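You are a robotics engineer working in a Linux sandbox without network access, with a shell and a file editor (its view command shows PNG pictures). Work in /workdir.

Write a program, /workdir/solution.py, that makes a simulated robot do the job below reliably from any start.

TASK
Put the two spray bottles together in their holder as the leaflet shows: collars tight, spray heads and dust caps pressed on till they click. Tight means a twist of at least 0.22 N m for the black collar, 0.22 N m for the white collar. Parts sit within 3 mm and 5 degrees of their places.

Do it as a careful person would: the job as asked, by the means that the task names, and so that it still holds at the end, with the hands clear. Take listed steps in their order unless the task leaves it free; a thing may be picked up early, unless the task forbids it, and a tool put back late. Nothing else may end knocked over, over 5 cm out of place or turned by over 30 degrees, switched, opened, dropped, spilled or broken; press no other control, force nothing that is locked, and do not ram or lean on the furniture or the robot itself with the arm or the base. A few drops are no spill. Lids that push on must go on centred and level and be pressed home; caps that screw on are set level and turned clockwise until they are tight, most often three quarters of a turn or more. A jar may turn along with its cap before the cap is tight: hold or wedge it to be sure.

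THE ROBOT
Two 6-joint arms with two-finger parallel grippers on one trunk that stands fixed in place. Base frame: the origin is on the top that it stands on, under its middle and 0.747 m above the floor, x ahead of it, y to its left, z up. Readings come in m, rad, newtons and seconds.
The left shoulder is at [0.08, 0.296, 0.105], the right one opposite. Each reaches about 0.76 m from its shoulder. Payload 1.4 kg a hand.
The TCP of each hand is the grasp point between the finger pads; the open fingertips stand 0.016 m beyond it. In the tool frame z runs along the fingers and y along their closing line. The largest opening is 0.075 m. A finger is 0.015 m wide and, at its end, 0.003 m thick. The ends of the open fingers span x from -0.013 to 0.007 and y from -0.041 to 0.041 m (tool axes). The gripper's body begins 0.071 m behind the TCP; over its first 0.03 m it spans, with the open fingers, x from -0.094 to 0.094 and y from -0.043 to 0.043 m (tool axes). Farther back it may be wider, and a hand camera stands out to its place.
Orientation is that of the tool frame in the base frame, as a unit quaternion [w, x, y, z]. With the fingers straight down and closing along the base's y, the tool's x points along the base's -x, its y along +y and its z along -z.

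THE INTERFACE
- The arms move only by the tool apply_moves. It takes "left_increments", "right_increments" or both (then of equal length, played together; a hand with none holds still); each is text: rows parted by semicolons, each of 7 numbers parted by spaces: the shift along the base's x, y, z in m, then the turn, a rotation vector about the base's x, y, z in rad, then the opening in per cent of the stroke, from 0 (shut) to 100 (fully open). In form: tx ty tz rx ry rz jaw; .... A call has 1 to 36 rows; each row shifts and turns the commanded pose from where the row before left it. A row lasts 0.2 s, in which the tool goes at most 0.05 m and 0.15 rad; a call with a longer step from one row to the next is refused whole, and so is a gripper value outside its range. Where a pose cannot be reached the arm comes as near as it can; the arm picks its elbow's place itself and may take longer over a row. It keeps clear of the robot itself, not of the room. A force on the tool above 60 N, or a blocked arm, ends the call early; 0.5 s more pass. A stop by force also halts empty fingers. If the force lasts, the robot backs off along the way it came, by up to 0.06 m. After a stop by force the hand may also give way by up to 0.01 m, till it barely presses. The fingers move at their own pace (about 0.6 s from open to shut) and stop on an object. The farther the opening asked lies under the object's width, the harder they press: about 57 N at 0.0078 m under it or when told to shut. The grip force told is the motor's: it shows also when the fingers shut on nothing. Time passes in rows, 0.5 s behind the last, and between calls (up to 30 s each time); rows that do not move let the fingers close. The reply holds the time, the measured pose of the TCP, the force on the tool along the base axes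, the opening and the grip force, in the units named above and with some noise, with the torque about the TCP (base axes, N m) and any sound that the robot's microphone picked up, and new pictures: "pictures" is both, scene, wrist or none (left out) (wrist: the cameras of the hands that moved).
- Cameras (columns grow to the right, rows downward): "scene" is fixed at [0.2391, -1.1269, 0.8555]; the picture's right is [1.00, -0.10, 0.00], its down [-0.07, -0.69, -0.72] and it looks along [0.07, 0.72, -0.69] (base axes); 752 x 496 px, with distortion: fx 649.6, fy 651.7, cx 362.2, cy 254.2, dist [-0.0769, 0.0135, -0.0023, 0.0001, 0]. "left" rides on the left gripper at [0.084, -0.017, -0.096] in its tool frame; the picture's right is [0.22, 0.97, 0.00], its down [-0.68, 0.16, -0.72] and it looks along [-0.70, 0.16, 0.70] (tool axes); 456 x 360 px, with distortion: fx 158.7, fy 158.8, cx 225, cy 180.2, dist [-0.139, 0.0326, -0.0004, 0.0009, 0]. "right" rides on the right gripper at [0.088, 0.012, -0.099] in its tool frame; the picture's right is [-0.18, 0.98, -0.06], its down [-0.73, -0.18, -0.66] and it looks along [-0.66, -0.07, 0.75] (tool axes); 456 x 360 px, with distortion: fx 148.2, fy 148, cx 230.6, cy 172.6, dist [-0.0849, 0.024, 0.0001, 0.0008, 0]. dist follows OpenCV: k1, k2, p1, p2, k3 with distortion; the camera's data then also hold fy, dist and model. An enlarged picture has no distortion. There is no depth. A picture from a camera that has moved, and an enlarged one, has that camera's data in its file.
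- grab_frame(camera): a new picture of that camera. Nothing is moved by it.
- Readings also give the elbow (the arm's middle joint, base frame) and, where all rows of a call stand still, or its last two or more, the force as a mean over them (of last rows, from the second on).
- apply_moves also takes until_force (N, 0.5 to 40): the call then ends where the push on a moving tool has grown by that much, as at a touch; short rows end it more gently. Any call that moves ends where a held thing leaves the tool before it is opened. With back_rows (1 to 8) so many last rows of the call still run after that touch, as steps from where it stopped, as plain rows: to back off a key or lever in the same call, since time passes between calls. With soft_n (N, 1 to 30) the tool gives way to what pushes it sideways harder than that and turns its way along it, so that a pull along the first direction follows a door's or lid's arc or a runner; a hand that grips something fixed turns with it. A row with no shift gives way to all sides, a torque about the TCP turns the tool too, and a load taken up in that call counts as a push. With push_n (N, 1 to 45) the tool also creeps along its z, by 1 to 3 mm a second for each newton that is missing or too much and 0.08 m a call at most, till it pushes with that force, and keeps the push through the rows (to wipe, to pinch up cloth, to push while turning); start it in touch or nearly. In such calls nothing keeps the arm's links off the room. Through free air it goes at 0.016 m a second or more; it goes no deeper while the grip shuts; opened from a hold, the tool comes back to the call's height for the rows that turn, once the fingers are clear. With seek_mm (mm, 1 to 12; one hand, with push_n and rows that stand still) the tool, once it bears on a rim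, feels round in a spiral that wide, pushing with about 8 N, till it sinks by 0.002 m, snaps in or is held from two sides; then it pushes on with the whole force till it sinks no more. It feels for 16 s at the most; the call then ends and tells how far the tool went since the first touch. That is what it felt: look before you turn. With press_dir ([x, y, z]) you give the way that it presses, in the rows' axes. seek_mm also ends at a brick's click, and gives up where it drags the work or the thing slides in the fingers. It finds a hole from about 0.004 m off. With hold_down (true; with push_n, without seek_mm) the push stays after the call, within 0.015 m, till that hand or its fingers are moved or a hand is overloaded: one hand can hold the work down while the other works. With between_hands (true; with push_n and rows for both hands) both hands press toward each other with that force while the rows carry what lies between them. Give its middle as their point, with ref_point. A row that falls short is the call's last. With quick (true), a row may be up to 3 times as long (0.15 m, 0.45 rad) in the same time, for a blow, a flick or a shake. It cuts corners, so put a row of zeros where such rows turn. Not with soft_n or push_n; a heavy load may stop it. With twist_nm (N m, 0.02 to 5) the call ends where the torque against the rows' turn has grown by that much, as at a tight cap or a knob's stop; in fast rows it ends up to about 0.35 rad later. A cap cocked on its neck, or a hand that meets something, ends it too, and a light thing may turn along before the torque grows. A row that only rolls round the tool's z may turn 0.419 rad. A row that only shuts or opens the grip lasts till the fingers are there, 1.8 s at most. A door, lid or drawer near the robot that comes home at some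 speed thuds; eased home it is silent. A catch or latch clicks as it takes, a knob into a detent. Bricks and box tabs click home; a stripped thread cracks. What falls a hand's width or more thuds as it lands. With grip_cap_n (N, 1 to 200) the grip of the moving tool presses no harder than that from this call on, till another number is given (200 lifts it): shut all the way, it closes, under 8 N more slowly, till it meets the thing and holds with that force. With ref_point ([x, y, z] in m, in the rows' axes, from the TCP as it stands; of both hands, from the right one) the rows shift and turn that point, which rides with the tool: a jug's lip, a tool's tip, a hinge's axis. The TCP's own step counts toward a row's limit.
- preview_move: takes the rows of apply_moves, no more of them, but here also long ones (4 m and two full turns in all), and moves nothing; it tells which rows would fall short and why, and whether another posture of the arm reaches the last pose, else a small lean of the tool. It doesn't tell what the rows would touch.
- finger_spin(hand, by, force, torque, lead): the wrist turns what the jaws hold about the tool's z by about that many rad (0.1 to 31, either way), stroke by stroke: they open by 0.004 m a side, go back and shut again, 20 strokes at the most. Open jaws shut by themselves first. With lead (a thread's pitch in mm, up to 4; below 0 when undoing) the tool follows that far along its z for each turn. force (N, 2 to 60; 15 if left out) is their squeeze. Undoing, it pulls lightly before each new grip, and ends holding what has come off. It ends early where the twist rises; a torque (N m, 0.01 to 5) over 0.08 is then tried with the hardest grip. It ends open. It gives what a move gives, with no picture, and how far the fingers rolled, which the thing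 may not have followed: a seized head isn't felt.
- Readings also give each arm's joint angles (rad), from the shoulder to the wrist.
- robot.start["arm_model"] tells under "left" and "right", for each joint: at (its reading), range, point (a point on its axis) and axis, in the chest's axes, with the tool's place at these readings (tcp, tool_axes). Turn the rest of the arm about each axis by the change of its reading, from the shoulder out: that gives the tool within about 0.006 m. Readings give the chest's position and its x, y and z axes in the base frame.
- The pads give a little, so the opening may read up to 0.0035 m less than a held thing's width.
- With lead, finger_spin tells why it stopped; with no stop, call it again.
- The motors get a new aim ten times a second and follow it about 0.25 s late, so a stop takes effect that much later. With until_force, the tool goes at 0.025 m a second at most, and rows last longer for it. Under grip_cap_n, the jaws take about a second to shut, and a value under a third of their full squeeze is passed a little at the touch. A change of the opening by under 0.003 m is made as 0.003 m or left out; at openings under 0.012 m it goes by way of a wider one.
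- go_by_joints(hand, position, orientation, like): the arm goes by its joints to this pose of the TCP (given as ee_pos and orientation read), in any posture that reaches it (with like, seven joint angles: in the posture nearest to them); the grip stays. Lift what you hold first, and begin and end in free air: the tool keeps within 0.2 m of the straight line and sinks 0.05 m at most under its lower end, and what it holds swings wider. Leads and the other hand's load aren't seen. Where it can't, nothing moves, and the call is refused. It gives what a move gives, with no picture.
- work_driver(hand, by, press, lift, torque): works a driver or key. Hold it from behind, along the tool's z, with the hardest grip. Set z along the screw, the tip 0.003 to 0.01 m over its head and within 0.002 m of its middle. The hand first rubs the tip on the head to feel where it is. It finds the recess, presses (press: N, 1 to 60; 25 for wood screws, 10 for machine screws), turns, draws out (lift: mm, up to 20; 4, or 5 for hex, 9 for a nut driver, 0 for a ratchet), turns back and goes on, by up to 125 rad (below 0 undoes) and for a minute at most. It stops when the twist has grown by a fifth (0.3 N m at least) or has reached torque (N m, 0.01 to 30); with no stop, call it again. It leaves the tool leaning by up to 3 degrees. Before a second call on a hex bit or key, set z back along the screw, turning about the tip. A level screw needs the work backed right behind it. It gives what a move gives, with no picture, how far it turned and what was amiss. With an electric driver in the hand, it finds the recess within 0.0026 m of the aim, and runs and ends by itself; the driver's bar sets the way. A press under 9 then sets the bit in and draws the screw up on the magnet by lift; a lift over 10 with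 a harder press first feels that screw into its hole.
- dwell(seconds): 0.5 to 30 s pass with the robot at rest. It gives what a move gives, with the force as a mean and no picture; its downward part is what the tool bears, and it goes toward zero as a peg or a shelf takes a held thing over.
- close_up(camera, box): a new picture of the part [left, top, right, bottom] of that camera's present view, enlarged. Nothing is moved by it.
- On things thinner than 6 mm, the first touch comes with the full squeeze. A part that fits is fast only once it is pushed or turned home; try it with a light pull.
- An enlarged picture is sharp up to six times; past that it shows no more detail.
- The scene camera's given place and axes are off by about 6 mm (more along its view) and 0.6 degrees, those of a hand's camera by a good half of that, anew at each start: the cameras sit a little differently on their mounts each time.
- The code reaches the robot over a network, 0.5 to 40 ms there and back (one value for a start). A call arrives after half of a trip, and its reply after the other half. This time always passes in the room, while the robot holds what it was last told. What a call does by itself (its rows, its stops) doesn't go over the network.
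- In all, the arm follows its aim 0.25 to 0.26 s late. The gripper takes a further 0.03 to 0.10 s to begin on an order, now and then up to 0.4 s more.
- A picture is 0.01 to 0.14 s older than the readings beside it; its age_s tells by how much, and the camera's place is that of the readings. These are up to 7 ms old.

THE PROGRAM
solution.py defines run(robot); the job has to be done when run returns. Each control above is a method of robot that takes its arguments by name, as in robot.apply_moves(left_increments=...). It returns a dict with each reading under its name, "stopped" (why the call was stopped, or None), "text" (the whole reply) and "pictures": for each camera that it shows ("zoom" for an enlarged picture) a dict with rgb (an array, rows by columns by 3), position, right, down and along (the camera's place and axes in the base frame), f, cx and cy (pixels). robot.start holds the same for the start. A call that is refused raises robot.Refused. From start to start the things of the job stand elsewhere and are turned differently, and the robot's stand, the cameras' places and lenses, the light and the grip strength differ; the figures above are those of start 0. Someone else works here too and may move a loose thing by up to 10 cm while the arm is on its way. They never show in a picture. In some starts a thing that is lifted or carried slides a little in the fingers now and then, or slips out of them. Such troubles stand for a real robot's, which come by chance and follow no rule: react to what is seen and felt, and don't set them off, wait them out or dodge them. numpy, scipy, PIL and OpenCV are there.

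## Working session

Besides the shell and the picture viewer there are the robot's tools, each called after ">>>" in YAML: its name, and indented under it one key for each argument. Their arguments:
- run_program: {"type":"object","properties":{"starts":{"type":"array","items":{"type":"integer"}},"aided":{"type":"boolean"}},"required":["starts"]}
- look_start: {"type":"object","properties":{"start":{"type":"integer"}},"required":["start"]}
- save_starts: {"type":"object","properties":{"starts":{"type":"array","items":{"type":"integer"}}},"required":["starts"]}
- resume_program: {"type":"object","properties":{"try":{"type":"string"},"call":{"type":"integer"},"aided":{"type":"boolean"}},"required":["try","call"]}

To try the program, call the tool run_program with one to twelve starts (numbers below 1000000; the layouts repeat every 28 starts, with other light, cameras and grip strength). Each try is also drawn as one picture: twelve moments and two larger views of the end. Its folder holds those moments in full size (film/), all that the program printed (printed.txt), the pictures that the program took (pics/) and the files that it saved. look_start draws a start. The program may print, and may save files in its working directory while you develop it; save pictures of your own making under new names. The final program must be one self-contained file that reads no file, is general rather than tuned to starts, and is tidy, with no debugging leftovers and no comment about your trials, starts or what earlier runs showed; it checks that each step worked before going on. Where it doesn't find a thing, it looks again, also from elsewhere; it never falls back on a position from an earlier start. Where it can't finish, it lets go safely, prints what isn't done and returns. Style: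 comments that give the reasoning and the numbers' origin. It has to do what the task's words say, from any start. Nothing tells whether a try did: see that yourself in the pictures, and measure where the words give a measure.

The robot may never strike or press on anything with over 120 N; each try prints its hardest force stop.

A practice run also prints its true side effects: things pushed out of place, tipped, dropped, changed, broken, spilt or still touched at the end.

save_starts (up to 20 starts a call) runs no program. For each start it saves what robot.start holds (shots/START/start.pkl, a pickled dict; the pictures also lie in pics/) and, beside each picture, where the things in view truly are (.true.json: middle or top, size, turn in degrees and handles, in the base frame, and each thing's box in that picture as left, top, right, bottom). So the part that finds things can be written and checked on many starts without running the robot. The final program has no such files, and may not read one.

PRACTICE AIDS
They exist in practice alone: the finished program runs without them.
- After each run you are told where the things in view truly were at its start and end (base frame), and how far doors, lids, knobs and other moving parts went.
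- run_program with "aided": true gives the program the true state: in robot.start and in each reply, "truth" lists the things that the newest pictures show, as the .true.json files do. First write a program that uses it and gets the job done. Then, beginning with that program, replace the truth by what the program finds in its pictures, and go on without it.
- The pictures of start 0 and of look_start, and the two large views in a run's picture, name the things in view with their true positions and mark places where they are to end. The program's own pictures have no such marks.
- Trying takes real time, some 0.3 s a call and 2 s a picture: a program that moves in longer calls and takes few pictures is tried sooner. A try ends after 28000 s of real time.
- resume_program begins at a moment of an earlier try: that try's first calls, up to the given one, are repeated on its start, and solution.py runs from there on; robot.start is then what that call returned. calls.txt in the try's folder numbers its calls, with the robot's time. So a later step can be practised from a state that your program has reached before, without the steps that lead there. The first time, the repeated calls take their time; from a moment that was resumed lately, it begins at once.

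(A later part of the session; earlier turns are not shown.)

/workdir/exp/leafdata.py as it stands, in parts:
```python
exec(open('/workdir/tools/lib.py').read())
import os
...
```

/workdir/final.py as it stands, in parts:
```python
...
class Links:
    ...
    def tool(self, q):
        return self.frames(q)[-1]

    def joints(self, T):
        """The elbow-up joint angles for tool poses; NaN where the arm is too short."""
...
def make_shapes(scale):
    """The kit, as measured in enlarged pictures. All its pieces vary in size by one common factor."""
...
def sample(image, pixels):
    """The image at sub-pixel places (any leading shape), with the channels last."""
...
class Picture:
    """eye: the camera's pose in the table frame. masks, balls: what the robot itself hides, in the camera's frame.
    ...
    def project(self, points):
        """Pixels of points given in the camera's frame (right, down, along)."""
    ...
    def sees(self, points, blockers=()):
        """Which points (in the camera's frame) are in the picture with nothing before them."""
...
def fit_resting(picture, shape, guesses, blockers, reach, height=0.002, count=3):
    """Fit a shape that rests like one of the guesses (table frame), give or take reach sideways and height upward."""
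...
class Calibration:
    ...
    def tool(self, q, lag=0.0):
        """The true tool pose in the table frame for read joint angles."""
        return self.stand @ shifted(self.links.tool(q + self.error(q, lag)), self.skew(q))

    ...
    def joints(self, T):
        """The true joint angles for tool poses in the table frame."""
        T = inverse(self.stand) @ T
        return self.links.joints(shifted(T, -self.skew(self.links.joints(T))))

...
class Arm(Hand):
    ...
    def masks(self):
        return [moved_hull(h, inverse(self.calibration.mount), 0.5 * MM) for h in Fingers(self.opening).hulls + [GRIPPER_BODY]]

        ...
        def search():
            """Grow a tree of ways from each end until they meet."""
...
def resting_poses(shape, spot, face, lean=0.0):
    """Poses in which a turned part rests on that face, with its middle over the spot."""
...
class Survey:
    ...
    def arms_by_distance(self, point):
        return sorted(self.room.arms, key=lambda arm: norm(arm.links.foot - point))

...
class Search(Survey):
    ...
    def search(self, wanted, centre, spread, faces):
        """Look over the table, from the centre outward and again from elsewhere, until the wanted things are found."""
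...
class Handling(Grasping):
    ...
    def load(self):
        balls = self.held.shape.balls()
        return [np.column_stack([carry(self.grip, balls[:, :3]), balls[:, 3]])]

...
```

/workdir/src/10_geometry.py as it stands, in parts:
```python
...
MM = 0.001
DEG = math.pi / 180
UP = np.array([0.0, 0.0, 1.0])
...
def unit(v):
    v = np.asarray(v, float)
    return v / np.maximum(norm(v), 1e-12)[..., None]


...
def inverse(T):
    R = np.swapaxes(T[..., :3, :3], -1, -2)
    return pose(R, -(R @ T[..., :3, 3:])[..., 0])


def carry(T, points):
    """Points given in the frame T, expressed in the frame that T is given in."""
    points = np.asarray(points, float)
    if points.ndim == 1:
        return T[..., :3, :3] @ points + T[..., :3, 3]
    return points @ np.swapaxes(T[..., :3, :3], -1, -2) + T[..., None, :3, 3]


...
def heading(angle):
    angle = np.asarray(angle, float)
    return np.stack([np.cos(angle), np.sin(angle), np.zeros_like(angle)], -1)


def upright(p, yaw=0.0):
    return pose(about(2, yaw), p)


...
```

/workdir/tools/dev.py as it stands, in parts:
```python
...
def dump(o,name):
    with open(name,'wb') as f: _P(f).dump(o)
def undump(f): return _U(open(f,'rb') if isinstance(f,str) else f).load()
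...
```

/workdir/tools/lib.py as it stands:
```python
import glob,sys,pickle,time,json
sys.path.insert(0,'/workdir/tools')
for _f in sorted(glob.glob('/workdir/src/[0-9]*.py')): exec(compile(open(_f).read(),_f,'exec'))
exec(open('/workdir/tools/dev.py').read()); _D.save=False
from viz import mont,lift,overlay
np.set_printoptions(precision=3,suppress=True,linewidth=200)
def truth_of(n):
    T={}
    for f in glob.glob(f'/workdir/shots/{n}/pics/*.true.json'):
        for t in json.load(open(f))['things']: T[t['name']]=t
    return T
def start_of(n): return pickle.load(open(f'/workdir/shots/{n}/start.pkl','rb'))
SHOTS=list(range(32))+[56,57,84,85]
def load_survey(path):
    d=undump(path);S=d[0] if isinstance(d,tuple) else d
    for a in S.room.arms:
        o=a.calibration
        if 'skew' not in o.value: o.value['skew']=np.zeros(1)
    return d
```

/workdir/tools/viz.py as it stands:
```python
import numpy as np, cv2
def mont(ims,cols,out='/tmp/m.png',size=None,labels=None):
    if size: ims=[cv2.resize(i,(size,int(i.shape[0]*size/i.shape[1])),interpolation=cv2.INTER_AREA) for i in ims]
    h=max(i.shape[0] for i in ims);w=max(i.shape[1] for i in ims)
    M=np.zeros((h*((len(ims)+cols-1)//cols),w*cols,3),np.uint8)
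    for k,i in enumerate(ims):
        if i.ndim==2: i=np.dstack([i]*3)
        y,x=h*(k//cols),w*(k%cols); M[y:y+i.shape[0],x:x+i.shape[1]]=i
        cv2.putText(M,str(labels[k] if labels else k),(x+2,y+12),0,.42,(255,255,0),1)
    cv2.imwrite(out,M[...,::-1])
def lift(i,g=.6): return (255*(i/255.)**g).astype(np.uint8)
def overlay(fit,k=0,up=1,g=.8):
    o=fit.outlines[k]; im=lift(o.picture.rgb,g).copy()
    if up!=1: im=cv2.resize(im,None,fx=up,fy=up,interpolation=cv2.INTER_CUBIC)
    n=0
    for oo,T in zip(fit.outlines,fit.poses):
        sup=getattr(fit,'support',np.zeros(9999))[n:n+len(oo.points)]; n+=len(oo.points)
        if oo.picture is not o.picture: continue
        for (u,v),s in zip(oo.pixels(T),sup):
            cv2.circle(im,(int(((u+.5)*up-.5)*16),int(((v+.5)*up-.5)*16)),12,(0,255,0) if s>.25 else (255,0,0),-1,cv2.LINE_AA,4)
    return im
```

```bash
cd /workdir && cat src/40_fitting.py; sed -n 203,243p src/30_shapes.py; sed -n 126,146p src/75_finding.py
```

```text
# ---------------------------------------------------------------------------------------------
# Pictures, and fitting shapes to the edges in them.
# ---------------------------------------------------------------------------------------------

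def sample(image, pixels):
    """The image at sub-pixel places (any leading shape), with the channels last."""
    flat = np.asarray(pixels, np.float32).reshape(-1, 2)
    rows = np.concatenate([flat, np.zeros((1024 - len(flat) % 1024, 2), np.float32)]).reshape(-1, 1024, 2)
    values = cv2.remap(image, rows, None, cv2.INTER_LINEAR, borderMode=cv2.BORDER_REPLICATE)
    values = values.reshape(rows.shape[0] * 1024, -1)
    return values[:len(flat)].reshape(np.shape(pixels)[:-1] + values.shape[1:])


class Picture:
    """eye: the camera's pose in the table frame. masks, balls: what the robot itself hides, in the camera's frame.

    table_warmth: the log ratio of red to blue in which this camera shows the table, once that is known.
    """

    def __init__(self, data):
        self.rgb = np.asarray(data["rgb"])
        self.size = np.array(self.rgb.shape[1::-1])
        self.focal = np.array([data["f"], data.get("fy", data["f"])])
        self.centre = np.array([data["cx"], data["cy"]])
        self.lens = data.get("dist")
        axes = np.array([data["right"], data["down"], data["along"]]).T
        self.told = pose(Rotation.from_matrix(axes).as_matrix(), data["position"])
        self.smooth = cv2.GaussianBlur(self.rgb.astype(np.float32), (0, 0), 0.8)
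        self.eye, self.masks, self.balls = self.told, [], np.zeros((0, 4))
        self.table_warmth, self.fields = np.inf, {}

    def project(self, points):
        """Pixels of points given in the camera's frame (right, down, along)."""
        flat = points[..., :2] / np.maximum(points[..., 2:], 1e-3)
        if self.lens is not None:
            k1, k2, p1, p2, k3 = self.lens
            x, y = flat[..., :1], flat[..., 1:]
            rr = np.minimum(x * x + y * y, 25)
            flat = flat * (1 + rr * (k1 + rr * (k2 + rr * k3))) + np.concatenate(
                [2 * p1 * x * y + p2 * (rr + 2 * x * x), p1 * (rr + 2 * y * y) + 2 * p2 * x * y], -1)
        return flat * self.focal + self.centre

    def rays(self, pixels):
        flat = (np.asarray(pixels, float) - self.centre) / self.focal
        if self.lens is not None:
            flat = cv2.undistortPoints(flat.reshape(-1, 1, 2), np.eye(3), np.asarray(self.lens, float)).reshape(flat.shape)
        return unit(np.concatenate([flat, np.ones_like(flat[..., :1])], -1))

    def holds(self, pixels, border=3):
        return ((pixels >= border) & (pixels <= self.size - 1 - border)).all(-1)

    def sees(self, points, blockers=()):
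        """Which points (in the camera's frame) are in the picture with nothing before them."""
        away = norm(points)
        seen = (points[:, 2] > np.maximum(0.02, 0.35 * away)) & self.holds(self.project(points))
        points, away = points[seen], away[seen, None]
        along = points / away @ self.balls[:, :3].T
        behind = (along > 0) & (along < away) & (norm(self.balls[:, :3]) ** 2 - along ** 2 < self.balls[:, 3] ** 2)
        seen[seen] = ~behind.any(1) & ~hidden(points, np.zeros(3), [*self.masks, *blockers])
        return seen

    def field(self, blur):
        """Per pixel (cos, sin) of twice the edge normal's angle, fading to 0 where there is no edge.

        It tells which way an edge runs whatever its contrast, so it serves for black, white and
        clear parts in any light.
        """
        if blur not in self.fields:
            image = cv2.GaussianBlur(np.sqrt(self.rgb.astype(np.float32) + 8), (0, 0), blur)
            gx, gy = cv2.Scharr(image, -1, 1, 0, scale=1 / 32), cv2.Scharr(image, -1, 0, 1, scale=1 / 32)
            xx, yy, xy = (gx * gx).sum(2), (gy * gy).sum(2), (gx * gy).sum(2)
            grain = 12 * np.percentile((xx + yy)[::3, ::3], 35) + (0.1 / blur) ** 2
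            self.fields[blur] = np.dstack([xx - yy, 2 * xy]) / (xx + yy + np.float32(grain))[..., None]
        return self.fields[blur]


class Outline:
    """The edge points of a shape that one picture can show, with the shape at pose T in the camera."""

    def __init__(self, picture, shape, T, blockers=()):
        self.picture = picture
        points, tangents = shape.edges(np.linalg.solve(T[:3, :3], -T[:3, 3]))
        seen = picture.sees(carry(T, points), blockers)
        self.points, self.tangents = points[seen], tangents[seen]
        self.share = seen.sum() / max(len(seen), 1)

    def pixels(self, T):
        return self.picture.project(carry(T, self.points))

    def normals(self, T):
        along = unit(self.picture.project(carry(T, self.points + 0.1 * MM * self.tangents)) - self.pixels(T))
        return np.column_stack([-along[:, 1], along[:, 0]])

    def doubled(self, T):
        x, y = self.normals(T).T
        return np.column_stack([x * x - y * y, 2 * x * y])

    def slide(self, T, reach, step):
        """Mean agreement for all shifts of up to reach pixels, on a grid of step pixels."""
        count = int(reach / step) + 1
        field = cv2.blur(self.picture.field(1.0 if step < 3 else 1.5), (step | 1, step | 1))[::step, ::step]
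        field = np.pad(field, ((count + 1, count + 1), (count + 1, count + 1), (0, 0)))
        cells = np.round(self.pixels(T) / step).astype(int) + 1
        low, high = cells.min(0), cells.max(0) + 1
        stencil = np.zeros((high[1] - low[1], high[0] - low[0], 2), np.float32)
        np.add.at(stencil, (cells[:, 1] - low[1], cells[:, 0] - low[0]), self.doubled(T))
        window = field[low[1]:high[1] + 2 * count, low[0]:high[0] + 2 * count]
        shifts = np.arange(-count, count + 1) * step
        return cv2.matchTemplate(window, stencil, cv2.TM_CCORR) / len(cells), np.dstack(np.meshgrid(shifts, shifts))

    def crossings(self, T, reach):
        """Along each point's normal: where edges cross it (pixels) and how clear they are (0 to 1)."""
        pixels, normals = self.pixels(T), self.normals(T)
        offsets = np.arange(-reach - 1, reach + 1.01, 0.5)
        line = pixels[:, None] + offsets[:, None] * normals[:, None]
        beside = (normals[:, ::-1] * [1.5, -1.5])[:, None]
        colours = sum(sample(self.picture.smooth, line + k * beside) for k in (-1, 0, 1))
        slope = norm(colours[:, 2:] - colours[:, :-2])
        before, here, after = slope[:, :-2], slope[:, 1:-1], slope[:, 2:]
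        peak = (here > before) & (here >= after)
        places = offsets[2:-2] + 0.25 * (after - before) / np.maximum(2 * here - before - after, 1e-6) * peak
        runs = (sample(self.picture.field(1.0), line[:, 2:-2]) * self.doubled(T)[:, None]).sum(-1)
        # A ripple on the flank of a strong edge (sharpening leaves those) is not an edge of its own.
        leading = here / np.maximum(ndimage.maximum_filter1d(here, 13, axis=1), 1e-6)
        return places, peak * np.clip(runs, 0, 1) ** 2 * np.sqrt(leading)


class Fit:
    """Least-squares fit of parameters x so that shapes lie on the edges of their pictures.

    views: (picture, shape, blockers in that camera's frame); place(x): each shape's pose in its camera.
    The prior is 0 +- spread. reaches: how far (pixels) edges are sought in each round.
    """

    def __init__(self, views, place, spread, start=None, reaches=(7, 4, 2.5)):
        spread = np.asarray(spread, float)
        self.x = np.zeros(len(spread)) if start is None else np.array(start, float)
        self.score, self.share, self.information = 0.0, 0.0, np.zeros((len(spread),) * 2)
        for reach in reaches:
            self.outlines = [Outline(picture, shape, T, blockers)
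                             for (picture, shape, blockers), T in zip(views, place(self.x))]
            if sum(len(o.points) for o in self.outlines) < 12:
                self.score = 0.0
                break
            self.round(place, spread, reach)
            self.share = max(o.share for o in self.outlines)
        self.poses = place(self.x)

    def round(self, place, spread, reach):
        def pixels(x):
            return np.vstack([o.pixels(T) for o, T in zip(self.outlines, place(x))])

        pairs = list(zip(self.outlines, place(self.x)))
        normals, here = np.vstack([o.normals(T) for o, T in pairs]), pixels(self.x)
        places, clarity = (np.vstack(c) for c in zip(*[o.crossings(T, reach) for o, T in pairs]))
        J = np.column_stack([((pixels(self.x + step) - here) * normals).sum(1) for step in np.diag(spread) * 1e-3]) * 1e3
        rows, step = np.arange(len(J)), np.zeros(len(spread))
        for width in np.geomspace(0.6 * reach, max(0.25 * reach, 0.8), 6):
            gap = places - (J @ step)[:, None]
            trust = clarity * np.exp(-0.5 * (gap / width) ** 2)
            best = trust.argmax(1)
            # Neighbouring points err together, so each counts as if it were 2 pixels uncertain.
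            weight = trust[rows, best] / 2.0 ** 2
            normal = J.T @ (J * weight[:, None])
            step = np.linalg.solve(normal + np.eye(len(spread)), J.T @ (weight * places[rows, best]) - self.x / spread)
        self.x = self.x + step * spread
        self.information = normal / np.outer(spread, spread)
        self.support = trust[rows, best]
        self.score = self.support.mean()


def likely_places(picture, shape, guesses, blockers, reach, count=3):
    """Pairs of a guess's number and a pose near it (reach m across the view) at which the outline suits the picture."""
    found = []
    for number, T in enumerate(guesses):
        outline = Outline(picture, shape, T, blockers)
        if len(outline.points) < 12:
            continue
        middle = carry(T, shape.middle)
        span = min(reach * picture.focal[0] * norm(middle) / middle[2] ** 2, picture.size[0] / 2)
        step = int(np.clip(np.ptp(outline.pixels(T), axis=0).max() / 70, 1, 4))
        scores, shifts = outline.slide(T, span, step)
        scores = scores * (1 - 0.25 * (norm(shifts) / span) ** 2)
        tops = np.argwhere(scores == ndimage.maximum_filter(scores, 7))
        for row, column in tops[np.argsort(-scores[tuple(tops.T)])[:count]]:
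            ray = picture.rays(picture.project(middle) + shifts[row, column])
            found.append((scores[row, column], number, shifted(T, ray * middle[2] / ray[2] - middle)))
    return [f[1:] for f in sorted(found, key=lambda f: -f[0])[:count]]


def best_fit(fits):
    return max(fits, key=lambda fit: fit.score, default=None)


def fit_resting(picture, shape, guesses, blockers, reach, height=0.002, count=3):
    """Fit a shape that rests like one of the guesses (table frame), give or take reach sideways and height upward."""
    to_camera, fits = inverse(picture.eye), []
    for number, T in likely_places(picture, shape, to_camera @ np.array(guesses), blockers, reach, count):
        guess = guesses[number]
        middle = carry(guess, shape.middle)
        seen = carry(picture.eye @ T, shape.middle)
        ray = unit(seen - picture.eye[:3, 3])
        shift = seen - middle - (ray * (seen - middle)[2] / ray[2] if ray[2] < -0.3 else 0)

        def moved(x):
            return upright(middle + x[:3], x[3]) @ shifted(guess, -middle)

        widest = np.clip(np.ptp(picture.project(carry(T, shape.corners)), axis=0).max() / 14, 4, 14)
        fit = Fit([(picture, shape, blockers)], lambda x: [to_camera @ moved(x)], [0.03, 0.03, height, 0.3], [*shift, 0],
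                  np.geomspace(widest, 2.5, 4))
        fit.pose = moved(fit.x)
        fits.append(fit)
    return best_fit(fits)


BOTTLE_BODY = [(0, 0, 0), (19.1, 0, 1), (21.8, 2.9, 1), (21.8, 58, 0), (21.45, 61, 0), (20.8, 64, 0), (20, 66.6, 0),
               (18.4, 69, 0), (16.5, 71.1, 0), (14.4, 73, 0), (10.05, 76.3, 1)]
BOTTLE_DRUMS = [(21.9, 0, 68), (17.5, 68, 75), (10.1, 75, 90)]


def make_shapes(scale):
    """The kit, as measured in enlarged pictures. All its pieces vary in size by one common factor."""
    return {
        "holder": Blocks(scale, [(163, 95.9, 0, 7.5, 1.7), (126.8, 61.6, 7.5, 24.6, 0)],
                         [(x, 0, 24.6, 22.65) for x in (-32.7, 32.7)]
                         + [(x, y, 7.6, 3.75) for x in (-71.1, 71.1) for y in (-37.45, 37.45)], 4),
        "rack": Blocks(scale, [(106, 54.1, 0, 88.9, 0)], [], 3),
        "bottle": Turned(scale, BOTTLE_BODY + [(10.05, 90, 1), (7.85, 90, 1), (0, 90, 0)], BOTTLE_DRUMS, 1.5),
        # The pump's origin is the underside of its flange, which rests on the rack or the bottle.
        "pump": Turned(scale, [(0, -81.5, 0), (2, -81.5, 1), (2, -20.5, 0), (5.8, -20.5, 1), (5.8, 0, 0), (9.75, 0, 0),
                               (9.75, 1.9, 1), (5.9, 1.9, 0), (5.9, 14.35, 1), (4.95, 15.35, 0), (2.9, 15.35, 1),
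                               (2.9, 23.35, 1), (0, 23.35, 0)],
                       [(2, -81.5, -22), (5.8, -22, 0), (9.8, 0, 1.9), (5.9, 1.9, 15.4), (2.9, 15.4, 23.4)], 0.8, 5.5 * DEG),
        "turret": Turned(scale, [(0, 0, 0), (6, 0, 0), (6, 14, 0), (0, 14, 0)], [(6, 0, 14)], 1),    # has the pump's colour
        "stem": Turned(scale, [(0, 10, 0), (5.9, 10, 0), (5.9, 14.35, 1), (4.95, 15.35, 0), (2.9, 15.35, 1), (2.9, 22.7, 0),
                               (2.3, 23.35, 1), (0, 23.35, 0)], [(5.9, 10, 15.4), (2.9, 15.4, 23.4)], 0.5),    # what a collar leaves in sight
        "collar": Turned(scale, [(0, 0, 0), (10.8, 0, 1), (13.8, 0, 1), (13.7, 14.25, 1), (10.4, 14.25, 0),
                                 (10.4, 19.55, 1), (6.4, 19.55, 1), (0, 19.55, 0)],
                         [(14, 0, 14.3), (10.5, 14.3, 20)], 1),
        "head": Turned(scale, [(0, 0, 0), (3, 0, 1), (7.2, 0, 1), (7.2, 13.15, 1), (6.27, 14.15, 1), (0, 14.15, 0)],
                       [(7.2, 0, 14.2)], 0.7),
        "cap": Turned(scale, [(0, 0, 0), (11.3, 0, 1), (12.45, 0, 1), (12.45, 32.1, 0), (11.3, 33.6, 1), (0, 33.6, 0)],
                      [(12.5, 0, 33.6)], 1),
    }


def closed_bottle(scale, low):
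    """A bottle with its pump in and its collar on, the collar's lower rim that many mm above the bottom."""
    step, top = low + 14.25, low + 19.55
    turret = max(top + 1.1, 105.65)
    return Turned(scale, BOTTLE_BODY + [(10.05, low, 0), (13.8, low, 1), (13.7, step, 1), (10.4, step, 0), (10.4, top, 1),
                                        (5.9, top, 0), (5.9, turret - 1, 0), (4.95, turret, 0), (2.9, turret, 1),
                                        (2.9, 113.65, 1), (0, 113.65, 0)],
                  BOTTLE_DRUMS + [(14, low, step), (10.5, step, top), (5.9, top, turret), (2.9, turret, 113.7)], 1)



def blue_end(pictures):
    """Which end of the holder (-1 or 1 along its x) has the blue label; 0 if the pictures do not show it.

    pictures: pairs of a picture and the pose in it of the holder at its usual size.
    """
    blueness = {}
    for end in (-1, 1):
        for side in (-1, 1):
            patch = np.array([[x * end, 30.8 * side, z] for x in range(4, 62, 2) for z in (13, 16, 19)]) * MM
            views = []
            for picture, T in pictures:
                points = carry(T, patch)
                if -unit(points[0]) @ T[:3, 1] * side > 0.15:
                    colours = np.log(sample(picture.smooth, picture.project(points)) + 4)
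                    views.append(np.where(picture.sees(points), colours[:, 2] - colours[:, 0], -1))
            # The second best view counts, so that something blue before the holder does not mislead.
            blueness[end, side] = np.sort(np.sort(views, 0)[-2])[-4] if len(views) > 1 else -1
    best = max(blueness, key=blueness.get)
    return best[0] if blueness[best] > 0.1 else 0
```

```bash
cd /workdir && cat tools/dev.py exp/cont.py; ls runs/046_start384 | grep -v blob | sed -E 's/[0-9]+/N/g' | sort | uniq -c; grep -n "bottle" runs/046_start384/printed.txt | cut -c1-170 | head -24
```

```text
# ---- development harness (not in the final program)
import pickle, time, os
np.set_printoptions(precision=2,suppress=True,linewidth=220)
class _D: n=0; calls=0; truth={}; t0=time.time(); last=None; clock=0; save=True; log=[]
def _slim(self):
    d=dict(self.__dict__); d['fields']={}; d.pop('smooth',None); return d
def _fat(self,d):
    self.__dict__.update(d); self.smooth=cv2.GaussianBlur(self.rgb.astype(np.float32),(0,0),0.8)
Picture.__getstate__=_slim; Picture.__setstate__=_fat
def _fmt(a):
    return '%.3f'%a if isinstance(a,(float,np.floating)) else str(a)
def trace(label,*args):
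    out=[]
    for a in args:
        if isinstance(a,Fit):
            _D.n+=1; out.append('[f%d s%.2f sh%.2f]'%(_D.n,a.score,a.share))
            if not _D.save: continue
            ims={};n=0
            for o,T in zip(a.outlines,a.poses):
                im=ims.setdefault(id(o.picture),(255*(o.picture.rgb/255.)**.7).astype(np.uint8))
                sup=getattr(a,'support',np.zeros(99999))[n:n+len(o.points)]; n+=len(o.points)
                for (u,v),s in zip(o.pixels(T),sup): cv2.circle(im,(int(u*16),int(v*16)),10,(0,255,0) if s>.25 else (255,0,0),-1,cv2.LINE_AA,4)
            for k,im in enumerate(list(ims.values())[::-1][:2]): cv2.imwrite('f%03d%s_%s.jpg'%(_D.n,'ab'[k],label.replace(' ','_')),im[...,::-1],[1,92])
        else: out.append(_fmt(a))
    print('#%d'%_D.calls,label,*out)
def trace_spots(p,spots,bl):
    im=p.rgb.copy();im[open_view(p,bl)<.99,1]//=2;_D.n+=1
    for s,z in spots:
        u,v=p.project(carry(inverse(p.eye),s));cv2.circle(im,(int(u),int(v)),7,(255,0,0),1)
    if _D.save: cv2.imwrite('f%03d_spots.jpg'%_D.n,im[...,::-1])
class Spy:
    def __init__(self,robot):
        self._r=robot; self.start=robot.start; self.Refused=robot.Refused; self._t(robot.start)
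    def _t(self,r):
        for t in r.get('truth') or []:
            o=_D.truth.get(t['name'])
            if o and t['name'].split()[-1] in('leaflet','rack') and norm(np.subtract(o['centre'],t['centre']))>.0025: print('MOVED',t['name'],o['call'],_D.calls,np.subtract(t['centre'],o['centre'])[:2]*1e3)
            _D.truth[t['name']]=dict(t,call=_D.calls)
    def __getattr__(self,n):
        if n.startswith('_'): raise AttributeError(n)
        def f(**k):
            _D.calls+=1
            if _D.calls>_D.cap or time.time()-_D.t0>3900: raise _Cap('CAP')
            r=getattr(self._r,n)(**k); self._t(r); _D.last=r if 'right_torque' in r else _D.last
            if n not in('close_up','grab_frame'):
                odd=[l for l in r['text'].split('\n') if not l.startswith(('clock','left_','right_','chest','left joints','right joints','head pan'))]
                if odd and n!='preview_move': print('#%d'%_D.calls,'   >>',n,' | '.join(odd)[:400])
            return r
        return f
    def __reduce__(self): return (int,())
def truth(name):
    w=name.split();return next((t for k,t in _D.truth.items() if k.split()[-1]==w[-1] and (len(w)==1 or k.split()[0]==w[0])),None)
def tru(name):
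    t=truth(name)
    return t and 'TRUE %s z%s yaw %d tilt %d'%(t['centre'],t['foot_top_z'],t['yaw'],t['tilt'])
class _P(pickle.Pickler):
    def persistent_id(self,o):
        if isinstance(o,type) and globals().get(o.__name__) is o and o.__module__==Picture.__module__: return o.__name__
class _U(pickle.Unpickler):
    def persistent_load(self,n): return globals()[n]
def dump(o,name):
    with open(name,'wb') as f: _P(f).dump(o)
def undump(f): return _U(open(f,'rb') if isinstance(f,str) else f).load()
def checkpoint(job,label):
    dump(job,'ck_%s.pkl'%label); print('CHECKPOINT',label,_D.calls,'real %.0f'%(time.time()-_D.t0))
def trace_step(job,kit,kind):
    job.holder_pictures=[];job.tries[kit[kind]]-=1;checkpoint(job,'%s%d_%d'%(kind,job.kits.index(kit),_D.calls));job.tries[kit[kind]]+=1
def restore(robot):
    import base64,io,zlib
    job=undump(io.BytesIO(zlib.decompress(base64.b64decode(_CK)))); job.robot=job.worker.robot=job.helper.robot=robot; _D.calls=_CALL
    return job
def guarded(f):
    def run(robot):
        import traceback
        try: f(Spy(robot))
        except _Cap: print('CAPPED')
        except Exception: print('CRASH',traceback.format_exc())
        import resource;print('real %.0f cpu %.0f MB %d'%(time.time()-_D.t0,time.process_time(),resource.getrusage(0).ru_maxrss/1e3));print(' '*2600)
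    return run
_D.blobs=[];_D.cap=1800
def trace_blob(job,picture,spot,size,blockers):
    if _D.save: dump((picture,spot,size,blockers,job.scale,_D.truth),'blob%04d.pkl'%_D.calls)
Arm.table_warmths=[];Picture.table_warmth=np.inf
Arm.mishaps=np.zeros((0,6))

class _Cap(BaseException): pass
def crash_text(e):
    import traceback
    return '' if isinstance(e,Trouble) else '\nCRASH '+''.join(traceback.format_exception(e))
class suppress:
    def __init__(s,*k): s.k=k
    def __enter__(s): pass
    def __exit__(s,t,e,tb):
        if t and issubclass(t,s.k):
            print('#%d'%_D.calls,'suppressed',e,crash_text(e)); return True
@guarded
def run(robot):
    S=restore(robot);S.assemble();S.free_hand();print(sorted(p.name for p in S.done))
      1 calls.txt
      4 ck_bottleN_N.pkl
      2 ck_capN_N.pkl
      2 ck_collarN_N.pkl
      2 ck_headN_N.pkl
      2 ck_pumpN_N.pkl
     18 fN_spots.jpg
      4 fNa_fingers.jpg
     11 fNa_held_amber_bottle.jpg
      4 fNa_held_black_collar.jpg
      5 fNa_held_black_head.jpg
      3 fNa_held_black_pump.jpg
     11 fNa_held_blue_bottle.jpg
      3 fNa_held_clear_cap.jpg
      5 fNa_held_grey_cap.jpg
      4 fNa_held_white_collar.jpg
      3 fNa_held_white_head.jpg
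      3 fNa_held_white_pump.jpg
     12 fNa_holder.jpg
      1 fNa_is_amber_bottle.jpg
      1 fNa_is_black_collar.jpg
      1 fNa_is_black_head.jpg
      1 fNa_is_blue_bottle.jpg
      1 fNa_is_clear_cap.jpg
      1 fNa_is_grey_cap.jpg
      1 fNa_is_white_collar.jpg
      1 fNa_is_white_head.jpg
      6 fNa_pinpoint.jpg
     14 fNa_presented.jpg
      3 fNa_pump.jpg
     14 fNa_see_amber_bottle.jpg
      4 fNa_see_black_collar.jpg
     10 fNa_see_black_head.jpg
      5 fNa_see_black_pump.jpg
     14 fNa_see_blue_bottle.jpg
      6 fNa_see_clear_cap.jpg
      6 fNa_see_grey_cap.jpg
      4 fNa_see_white_collar.jpg
      4 fNa_see_white_head.jpg
      5 fNa_see_white_pump.jpg
      4 fNb_fingers.jpg
      1 film
      1 film.png
      1 pics
      1 printed.txt
      1 solution.py
29:#68 is blue bottle [f20 s0.54 sh1.00]
30:#68 found blue bottle [ 225.48 -410.99   43.01] [0. 0. 1.] TRUE [0.242, -0.411, 0.034] z[-0.009, 0.078] yaw 42 tilt 0
41:#80 scan 0 ['amber bottle', 'black pump', 'clear cap']
44:#87 is amber bottle [f28 s0.42 sh1.00]
45:#87 found amber bottle [ 342.06 -180.95   43.24] [0. 0. 1.] TRUE [0.361, -0.181, 0.034] z[-0.009, 0.078] yaw -134 tilt 0
65:CHECKPOINT bottle0_325 325 real 628
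66:#327 see amber bottle [f46 s0.37 sh1.00] [ 1.1  -0.82  1.44 -0.7 ] [ 343.16 -181.77    1.43]
68:#327 plan amber bottle right goal 1 tilt 0 w 0.044 costs [0. 0. 0. 0.] play 0.012
69:#329 see amber bottle [f47 s0.44 sh1.00] [ 0.65  0.78 -0.16  0.82] [ 343.81 -181.      1.27]
70:#333 see amber bottle [f48 s0.41 sh1.00] [-0.16  0.5  -0.05  0.56] [ 343.65 -180.49    1.22]
71:#341 held amber bottle [f49 s0.41 sh0.95] [-0.98 -0.3  -0.45  2.7   3.59 -0.02] w 41.600
72:#344 held amber bottle [f50 s0.50 sh0.95] [-0.07 -0.06  0.1   0.55  3.   -0.01] w 41.600
84:#362 held amber bottle [f51 s0.42 sh0.73] [-0.18  0.    0.01 -1.16 -3.49 -0.01] w 41.600
85:#362 LEFT amber bottle 0.427 [0.97 0.53 0.41] [0. 0. 0.] False
86:#366 see amber bottle [f52 s0.50 sh0.78] [ 0.35  0.4   0.08 -0.17] [ 288.16 -306.68    7.77]
87:CHECKPOINT bottle1_366 366 real 672
88:#368 see blue bottle [f53 s0.45 sh1.00] [ 0.55 -0.34  0.24  0.22] [ 226.03 -411.34   -0.  ]
90:#368 plan blue bottle right goal 1 tilt 0 w 0.044 costs [0. 0. 0. 0.] play 0.012
91:#370 see blue bottle [f54 s0.37 sh1.00] [-0.22  0.24  0.49 -0.3 ] [ 225.81 -411.1     0.49]
92:#373 see blue bottle [f55 s0.36 sh1.00] [ 0.29 -0.1  -0.04  0.07] [ 226.1  -411.2     0.45]
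93:#381 held blue bottle [f56 s0.40 sh0.94] [ 0.28 -0.29  0.77 -5.89 11.38  0.01] w 41.000
94:#384 held blue bottle [f57 s0.46 sh0.94] [-0.09  0.03  0.11 -3.26  2.43  0.03] w 41.000
107:#400 held blue bottle [f58 s0.42 sh0.72] [-0.19  0.04  0.05 -0.98 -4.03 -0.  ] w 41.000
108:#400 LEFT blue bottle 0.409 [ 0.15 -0.11  0.36] [0. 0. 0.] False
```

```bash
cd /workdir && cat runs/046_start384/pics/999_zoom.json | head -c 600; echo; cat > exp/labeldata.py <<'E'
exec(open('/workdir/tools/lib.py').read())
import os
out=[]
for d in sorted(glob.glob('/workdir/runs/04[1246]_*')+glob.glob('/workdir/runs/03[78]_*')):
    txt=open(d+'/printed.txt').read()
    for call,name in re.findall(r'#(\d+) found (\w+ bottle)',txt):
        f=d+'/blob%04d.pkl'%int(call)
        if not os.path.exists(f): continue
        picture,spot,size,blockers,scale,tr=undump(f)
        t=tr[name.replace(' ',' glass ')]
        if t['tilt']>3: continue
        sh=make_shapes(scale)['bottle']
        fit=fit_resting(picture,sh,resting_poses(sh,spot,'up'),blockers,0.012+0.3*size+0.018,0.003,2)
        if fit and fit.score>.35: out.append((d[-12:],name,picture,fit.pose,blockers,scale,t['yaw']))
dump(out,'/workdir/data/labels_table.pkl');print(len(out))
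ims=[];labs=[]
for d,name,p,T,bl,s,yaw in out[:40]:
    a=(np.arange(-180,180)+yaw)*DEG;z=np.arange(70,0,-1.)
    P=(heading(a)[None]*21.8+z[:,None,None]*UP)*MM*s
    L=carry(inverse(p.eye)@T,P.reshape(-1,3));c=sample(p.smooth,p.project(L)).reshape(len(z),360,3)
    facing=(heading(a)@unit(p.eye[:3,3]-T[:3,3]))>0.1
    ims.append(lift(c*facing[None,:,None]));labs.append(d[4:]+name[:1])
mont(ims,4,labels=labs)
E
python exp/labeldata.py
```

```text
{"position": [0.21, -0.2789, 0.2171], "right": [0.2315, 0.9722, 0.0349], "down": [0.6649, -0.1843, 0.7238], "along": [0.7101, -0.1444, -0.6891], "f": 708.8, "cx": 271.0, "cy": 336.0, "age_s": 0.042}
96
```

View /tmp/m.png

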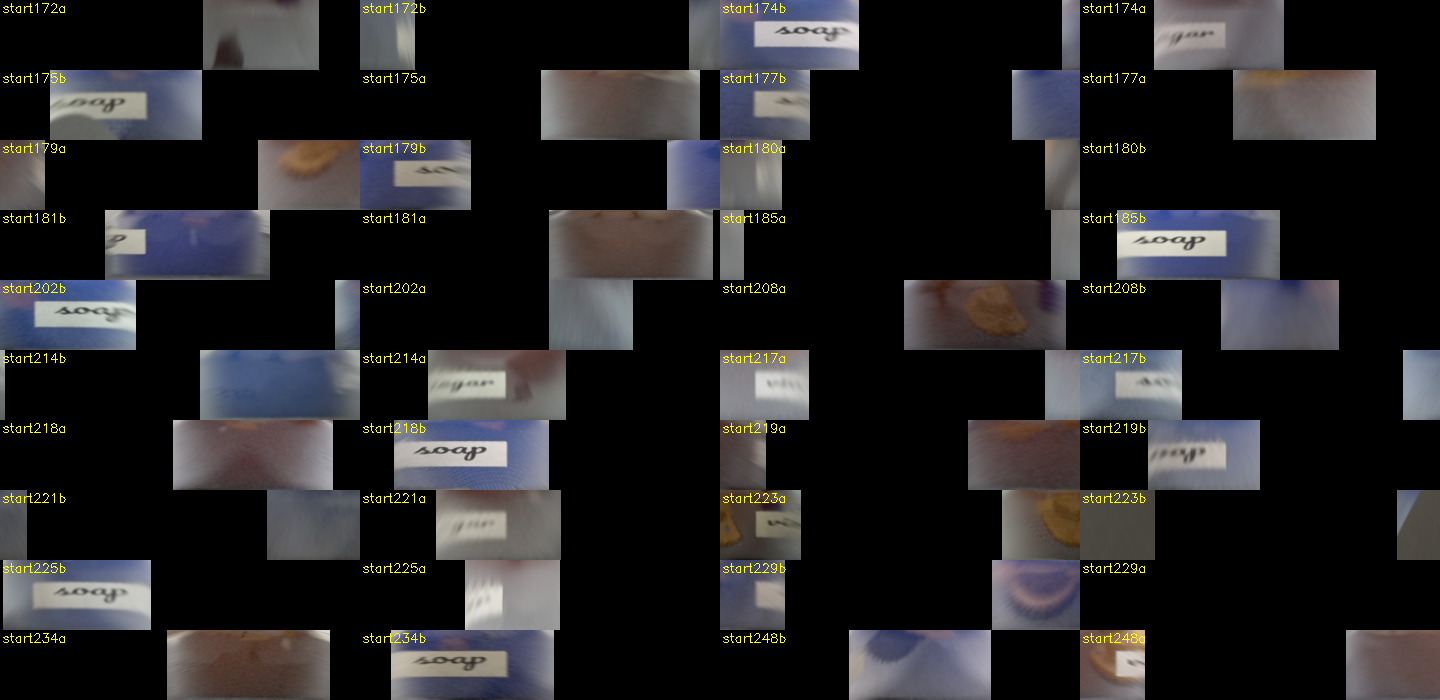

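```bash
cd /workdir && cat > exp/labeldata2.py <<'E'
exec(open('/workdir/tools/lib.py').read())
import os
out=[]
for d in sorted(glob.glob('/workdir/runs/04[46]_*')):
    txt=open(d+'/printed.txt').read()
    label,first=re.search(r'CHECKPOINT (head0_\d+) (\d+)',txt).groups()
    S=undump(d+'/ck_%s.pkl'%label);arm=S.arms_by_distance(S.holder.middle)[0];c=arm.calibration
    pics=sorted(glob.glob(d+'/pics/*_zoom.json'),key=lambda f:int(os.path.basename(f).split('_')[0]))
    have={int(os.path.basename(f).split('_')[0]):f for f in pics}
    for call,name,rest in re.findall(r'#(\d+) see (\w+ bottle) (.*)',txt):
        call=int(call)
        if call<int(first)-3 or call not in have or rest.count('[f')!=1: continue
        at=np.array(re.findall(r'\[([^\]]*)\]',rest)[-1].split(),float)*MM
        data=json.load(open(have[call]));data['rgb']=cv2.imread(have[call][:-4]+'png')[...,::-1].copy()
        p=Picture(data);q=arm.links.joints(p.told@inverse(c.told_mount))
        if not np.isfinite(q).all(): continue
        p.eye=c.tool(q,0)@c.mount
        kit=S.kits[name[0]=='b'];b=kit['bottle'];arm.opening=0.02;p.masks=arm.masks()
        bl=S.room.blockers(p,[b])
        fit=fit_resting(p,b.shape,[upright(at)],bl,0.004,0.001)
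        if fit and fit.score>.3: out.append((d[-12:],name,p,fit.pose,bl,S.scale,call))
dump(out,'/workdir/data/labels_holder.pkl');print(len(out))
E
python exp/labeldata2.py
cat > exp/label.py <<'E'
exec(open('/workdir/tools/lib.py').read())
def label_bearing(picture, foot, scale, blockers):
    outward = heading(np.arange(360) * DEG)
    rings = carry(inverse(picture.eye), foot + (outward * 21.8 + UP * np.array([45.5, 52.5])[:, None, None]) * MM * scale)
    paper, glass = np.log(sample(picture.smooth, picture.project(rings)).min(-1) + 4)
    seen = picture.sees(rings[0], blockers) & picture.sees(rings[1], blockers) & ((unit(rings[0]) * (outward @ picture.eye[:3, :3])).sum(1) < -0.25)
    votes = ndimage.uniform_filter1d(np.clip((paper - glass) / 0.15 - 1, -1, 1) * seen, 112, mode="wrap") * 112
    likely = outward[votes > votes.max() - 3]
    return math.atan2(*likely.sum(0)[1::-1]), len(likely)
if __name__=='__main__':
    for d,name,p,T,bl,s,yaw in undump('/workdir/data/labels_table.pkl'):
        a,n=label_bearing(p,T[:3,3],s,bl);print('%d/%d'%((a/DEG-yaw+90+180)%360-180,n),end=' ')
    last=None
    for d,name,p,T,bl,s,call in sorted(undump('/workdir/data/labels_holder.pkl'),key=lambda r:(r[0],r[1],r[-1])):
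        if (d,name)!=last: print('\n',d[-3:],name[0],end=' ');last=(d,name)
        a,n=label_bearing(p,T[:3,3],s,bl);print('%.0f/%d'%((a/DEG+90+180)%360-180,n),end=' ')
E
python exp/label.py
```

```text
5
-126/360 74/360 0/6 147/360 2/6 -9/136 -1/6 -44/204 172/8 -2/6 46/360 66/360 1/7 3/126 9/360 1/6 0/6 147/360 -6/137 66/360 -49/14 47/99 -83/360 0/7 -19/142 2/6 167/9 52/360 98/360 -42/360 1/7 -60/360 -13/39 86/360 -2/11 123/360 -19/128 3/6 49/8 -3/11 11/159 166/8 -129/360 -43/155 9/167 68/360 -25/165 -30/130 0/8 87/178 -10/360 -41/360 -2/7 86/360 2/6 -5/136 21/167 4/5 -39/140 0/6 -2/7 103/360 -10/360 -41/360 -129/360 0/6 64/133 -31/132 -2/11 123/360 41/81 -10/360 0/6 5/10 4/135 -3/7 5/20 -7/180 1/5 35/196 -31/127 145/8 0/6 -10/126 -3/7 -25/116 -50/146 63/169 -48/360 -9/67 -20/133 0/6 14/123 109/360 2/6 4/11 
 346 b -46/8 
 366 a -2/8 
 367 a 156/250 
 371 b -102/360 
 383 b -162/7 
```

```bash
cd /workdir && grep -n "see .* bottle" runs/046_start384/printed.txt | tail -4 | cut -c1-120; ls runs/046_start384/pics | grep json | sort -n | tail -22 | tr '\n' ' '; tail -30 runs/046_start384/calls.txt | cut -c1-60 | grep close
```

```text
561:#1135 see blue bottle [f184 s0.32 sh0.74] [-1.35  0.33 -1.14  1.24] [ 335.59 -346.84    8.25]
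580:#1158 see blue bottle [f187 s0.44 sh0.41] [ 2.04  0.52  0.36 -0.43] [ 337.63 -346.33    8.61]
595:#1176 see amber bottle [f188 s0.40 sh0.43] [ 0.6  -0.23 -2.06  1.33] [ 288.41 -307.31    5.63]
596:#1177 see blue bottle [f189 s0.43 sh0.40] [ 1.94  0.19  0.79 -0.04] [ 339.17 -345.75    8.48]
1092_zoom.json 1095_zoom.json 1096_zoom.json 1097_zoom.json 1116_zoom.json 1118_zoom.json 1133_zoom.json 1135_zoom.json 1153_zoom.json 1158_zoom.json 1177_zoom.json 1179_zoom.json 1181_zoom.json 1184_zoom.json 1188_zoom.json 1192_zoom.json 1193_zoom.json 1194_zoom.json 1211_zoom.json 1216_zoom.json 1234_zoom.json 1235_zoom.json 1153 1366.4 s close_up
1158 1374.1 s close_up
1176 1390.8 s close_up
1177 1391.0 s close_up
```

```bash
cd /workdir && python - <<'E'
p='exp/labeldata2.py';s=open(p).read()
s=s.replace("have={int(os.path.basename(f).split('_')[0]):f for f in pics}","cs=[int(l.split()[0]) for l in open(d+'/calls.txt') if 'close_up' in l];have=dict(zip(cs[::-1],pics[::-1]))")
open(p,'w').write(s)
E
python exp/labeldata2.py; python exp/label.py | tail -n +2
```

```text
119
 308 a 77/171 2/8 
 308 b -102/360 156/8 92/171 -128/14 -168/8 
 309 a 90/180 87/177 12/8 
 309 b -85/11 -104/25 -88/10 -86/8 
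 313 a 52/144 52/127 70/165 
 313 b -176/9 -176/8 82/124 -174/8 -174/8 
 332 a 7/17 60/144 123/5 -47/12 124/143 
 332 b -170/6 -150/6 107/7 39/27 -173/7 104/164 
 334 a 91/171 -149/38 
 334 b 157/7 124/127 114/130 
 337 a 92/178 98/168 
 337 b -92/18 -64/7 -66/8 -65/9 
 346 a 81/173 
 346 b -46/8 -107/37 
 360 a 14/21 4/156 29/11 40/6 
 360 b -171/7 -173/7 36/24 100/175 100/174 
 366 a 102/163 -126/180 164/10 103/161 
 366 b -164/8 -164/10 -102/360 -2/12 -164/8 -163/7 
 367 a -175/7 -10/13 -178/6 
 367 b -103/55 -136/7 -110/44 -102/360 -110/43 -106/38 
 371 a 127/188 81/185 -18/9 104/137 
 371 b -60/8 -60/7 -81/45 -82/39 
 378 a -82/57 -78/24 
 378 b -116/10 -180/8 166/218 -66/11 -70/8 
 379 a -109/29 -120/4 
 379 b -94/10 -100/12 -100/12 -100/11 
 380 a -12/8 -12/6 
 380 b -126/17 -176/6 115/123 -161/9 -162/8 
 383 a -168/6 113/205 -138/8 -168/5 
 383 b -149/9 -117/44 -142/13 -156/16 -162/7 -164/6 -164/7 
 384 a -102/28 -90/7 
 384 b -102/360 -88/13 -68/13 
```

```bash
cd /workdir && cat > /tmp/v.py <<'E'
exec(open('/workdir/tools/lib.py').read())
Y={'366':(161,53),'367':(-177,-131),'378':(-86,143),'380':(-12,73),'383':(-167,-165),'371':(109,-60),'379':(-118,-75),'384':(-89,-61)}
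ims=[];labs=[]
for d,name,p,T,bl,s,call in sorted(undump('/workdir/data/labels_holder.pkl'),key=lambda r:(r[0],r[1],r[-1])):
    if d[-3:] not in Y: continue
    yaw=Y[d[-3:]][name[0]=='b']
    a=(np.arange(-180,180)+yaw-90)*DEG;z=np.arange(70,10,-1.)
    P=(heading(a)[None]*21.8+z[:,None,None]*UP)*MM*s+T[:3,3]
    L=carry(inverse(p.eye),P.reshape(-1,3));c=sample(p.smooth,p.project(L)).reshape(len(z),360,3)*(0.3+.7*p.sees(L,bl)).reshape(len(z),360,1)
    facing=(heading(a)@unit(p.eye[:3,3]-T[:3,3]))>0.1
    im=lift(c*facing[None,:,None]);im[-4:,[124,236]]=255
    ims.append(im);labs.append(d[-3:]+name[:1]+str(call))
mont(ims[:60],4,labels=labs)
E
python /tmp/v.py
```

```text
(no output)
```

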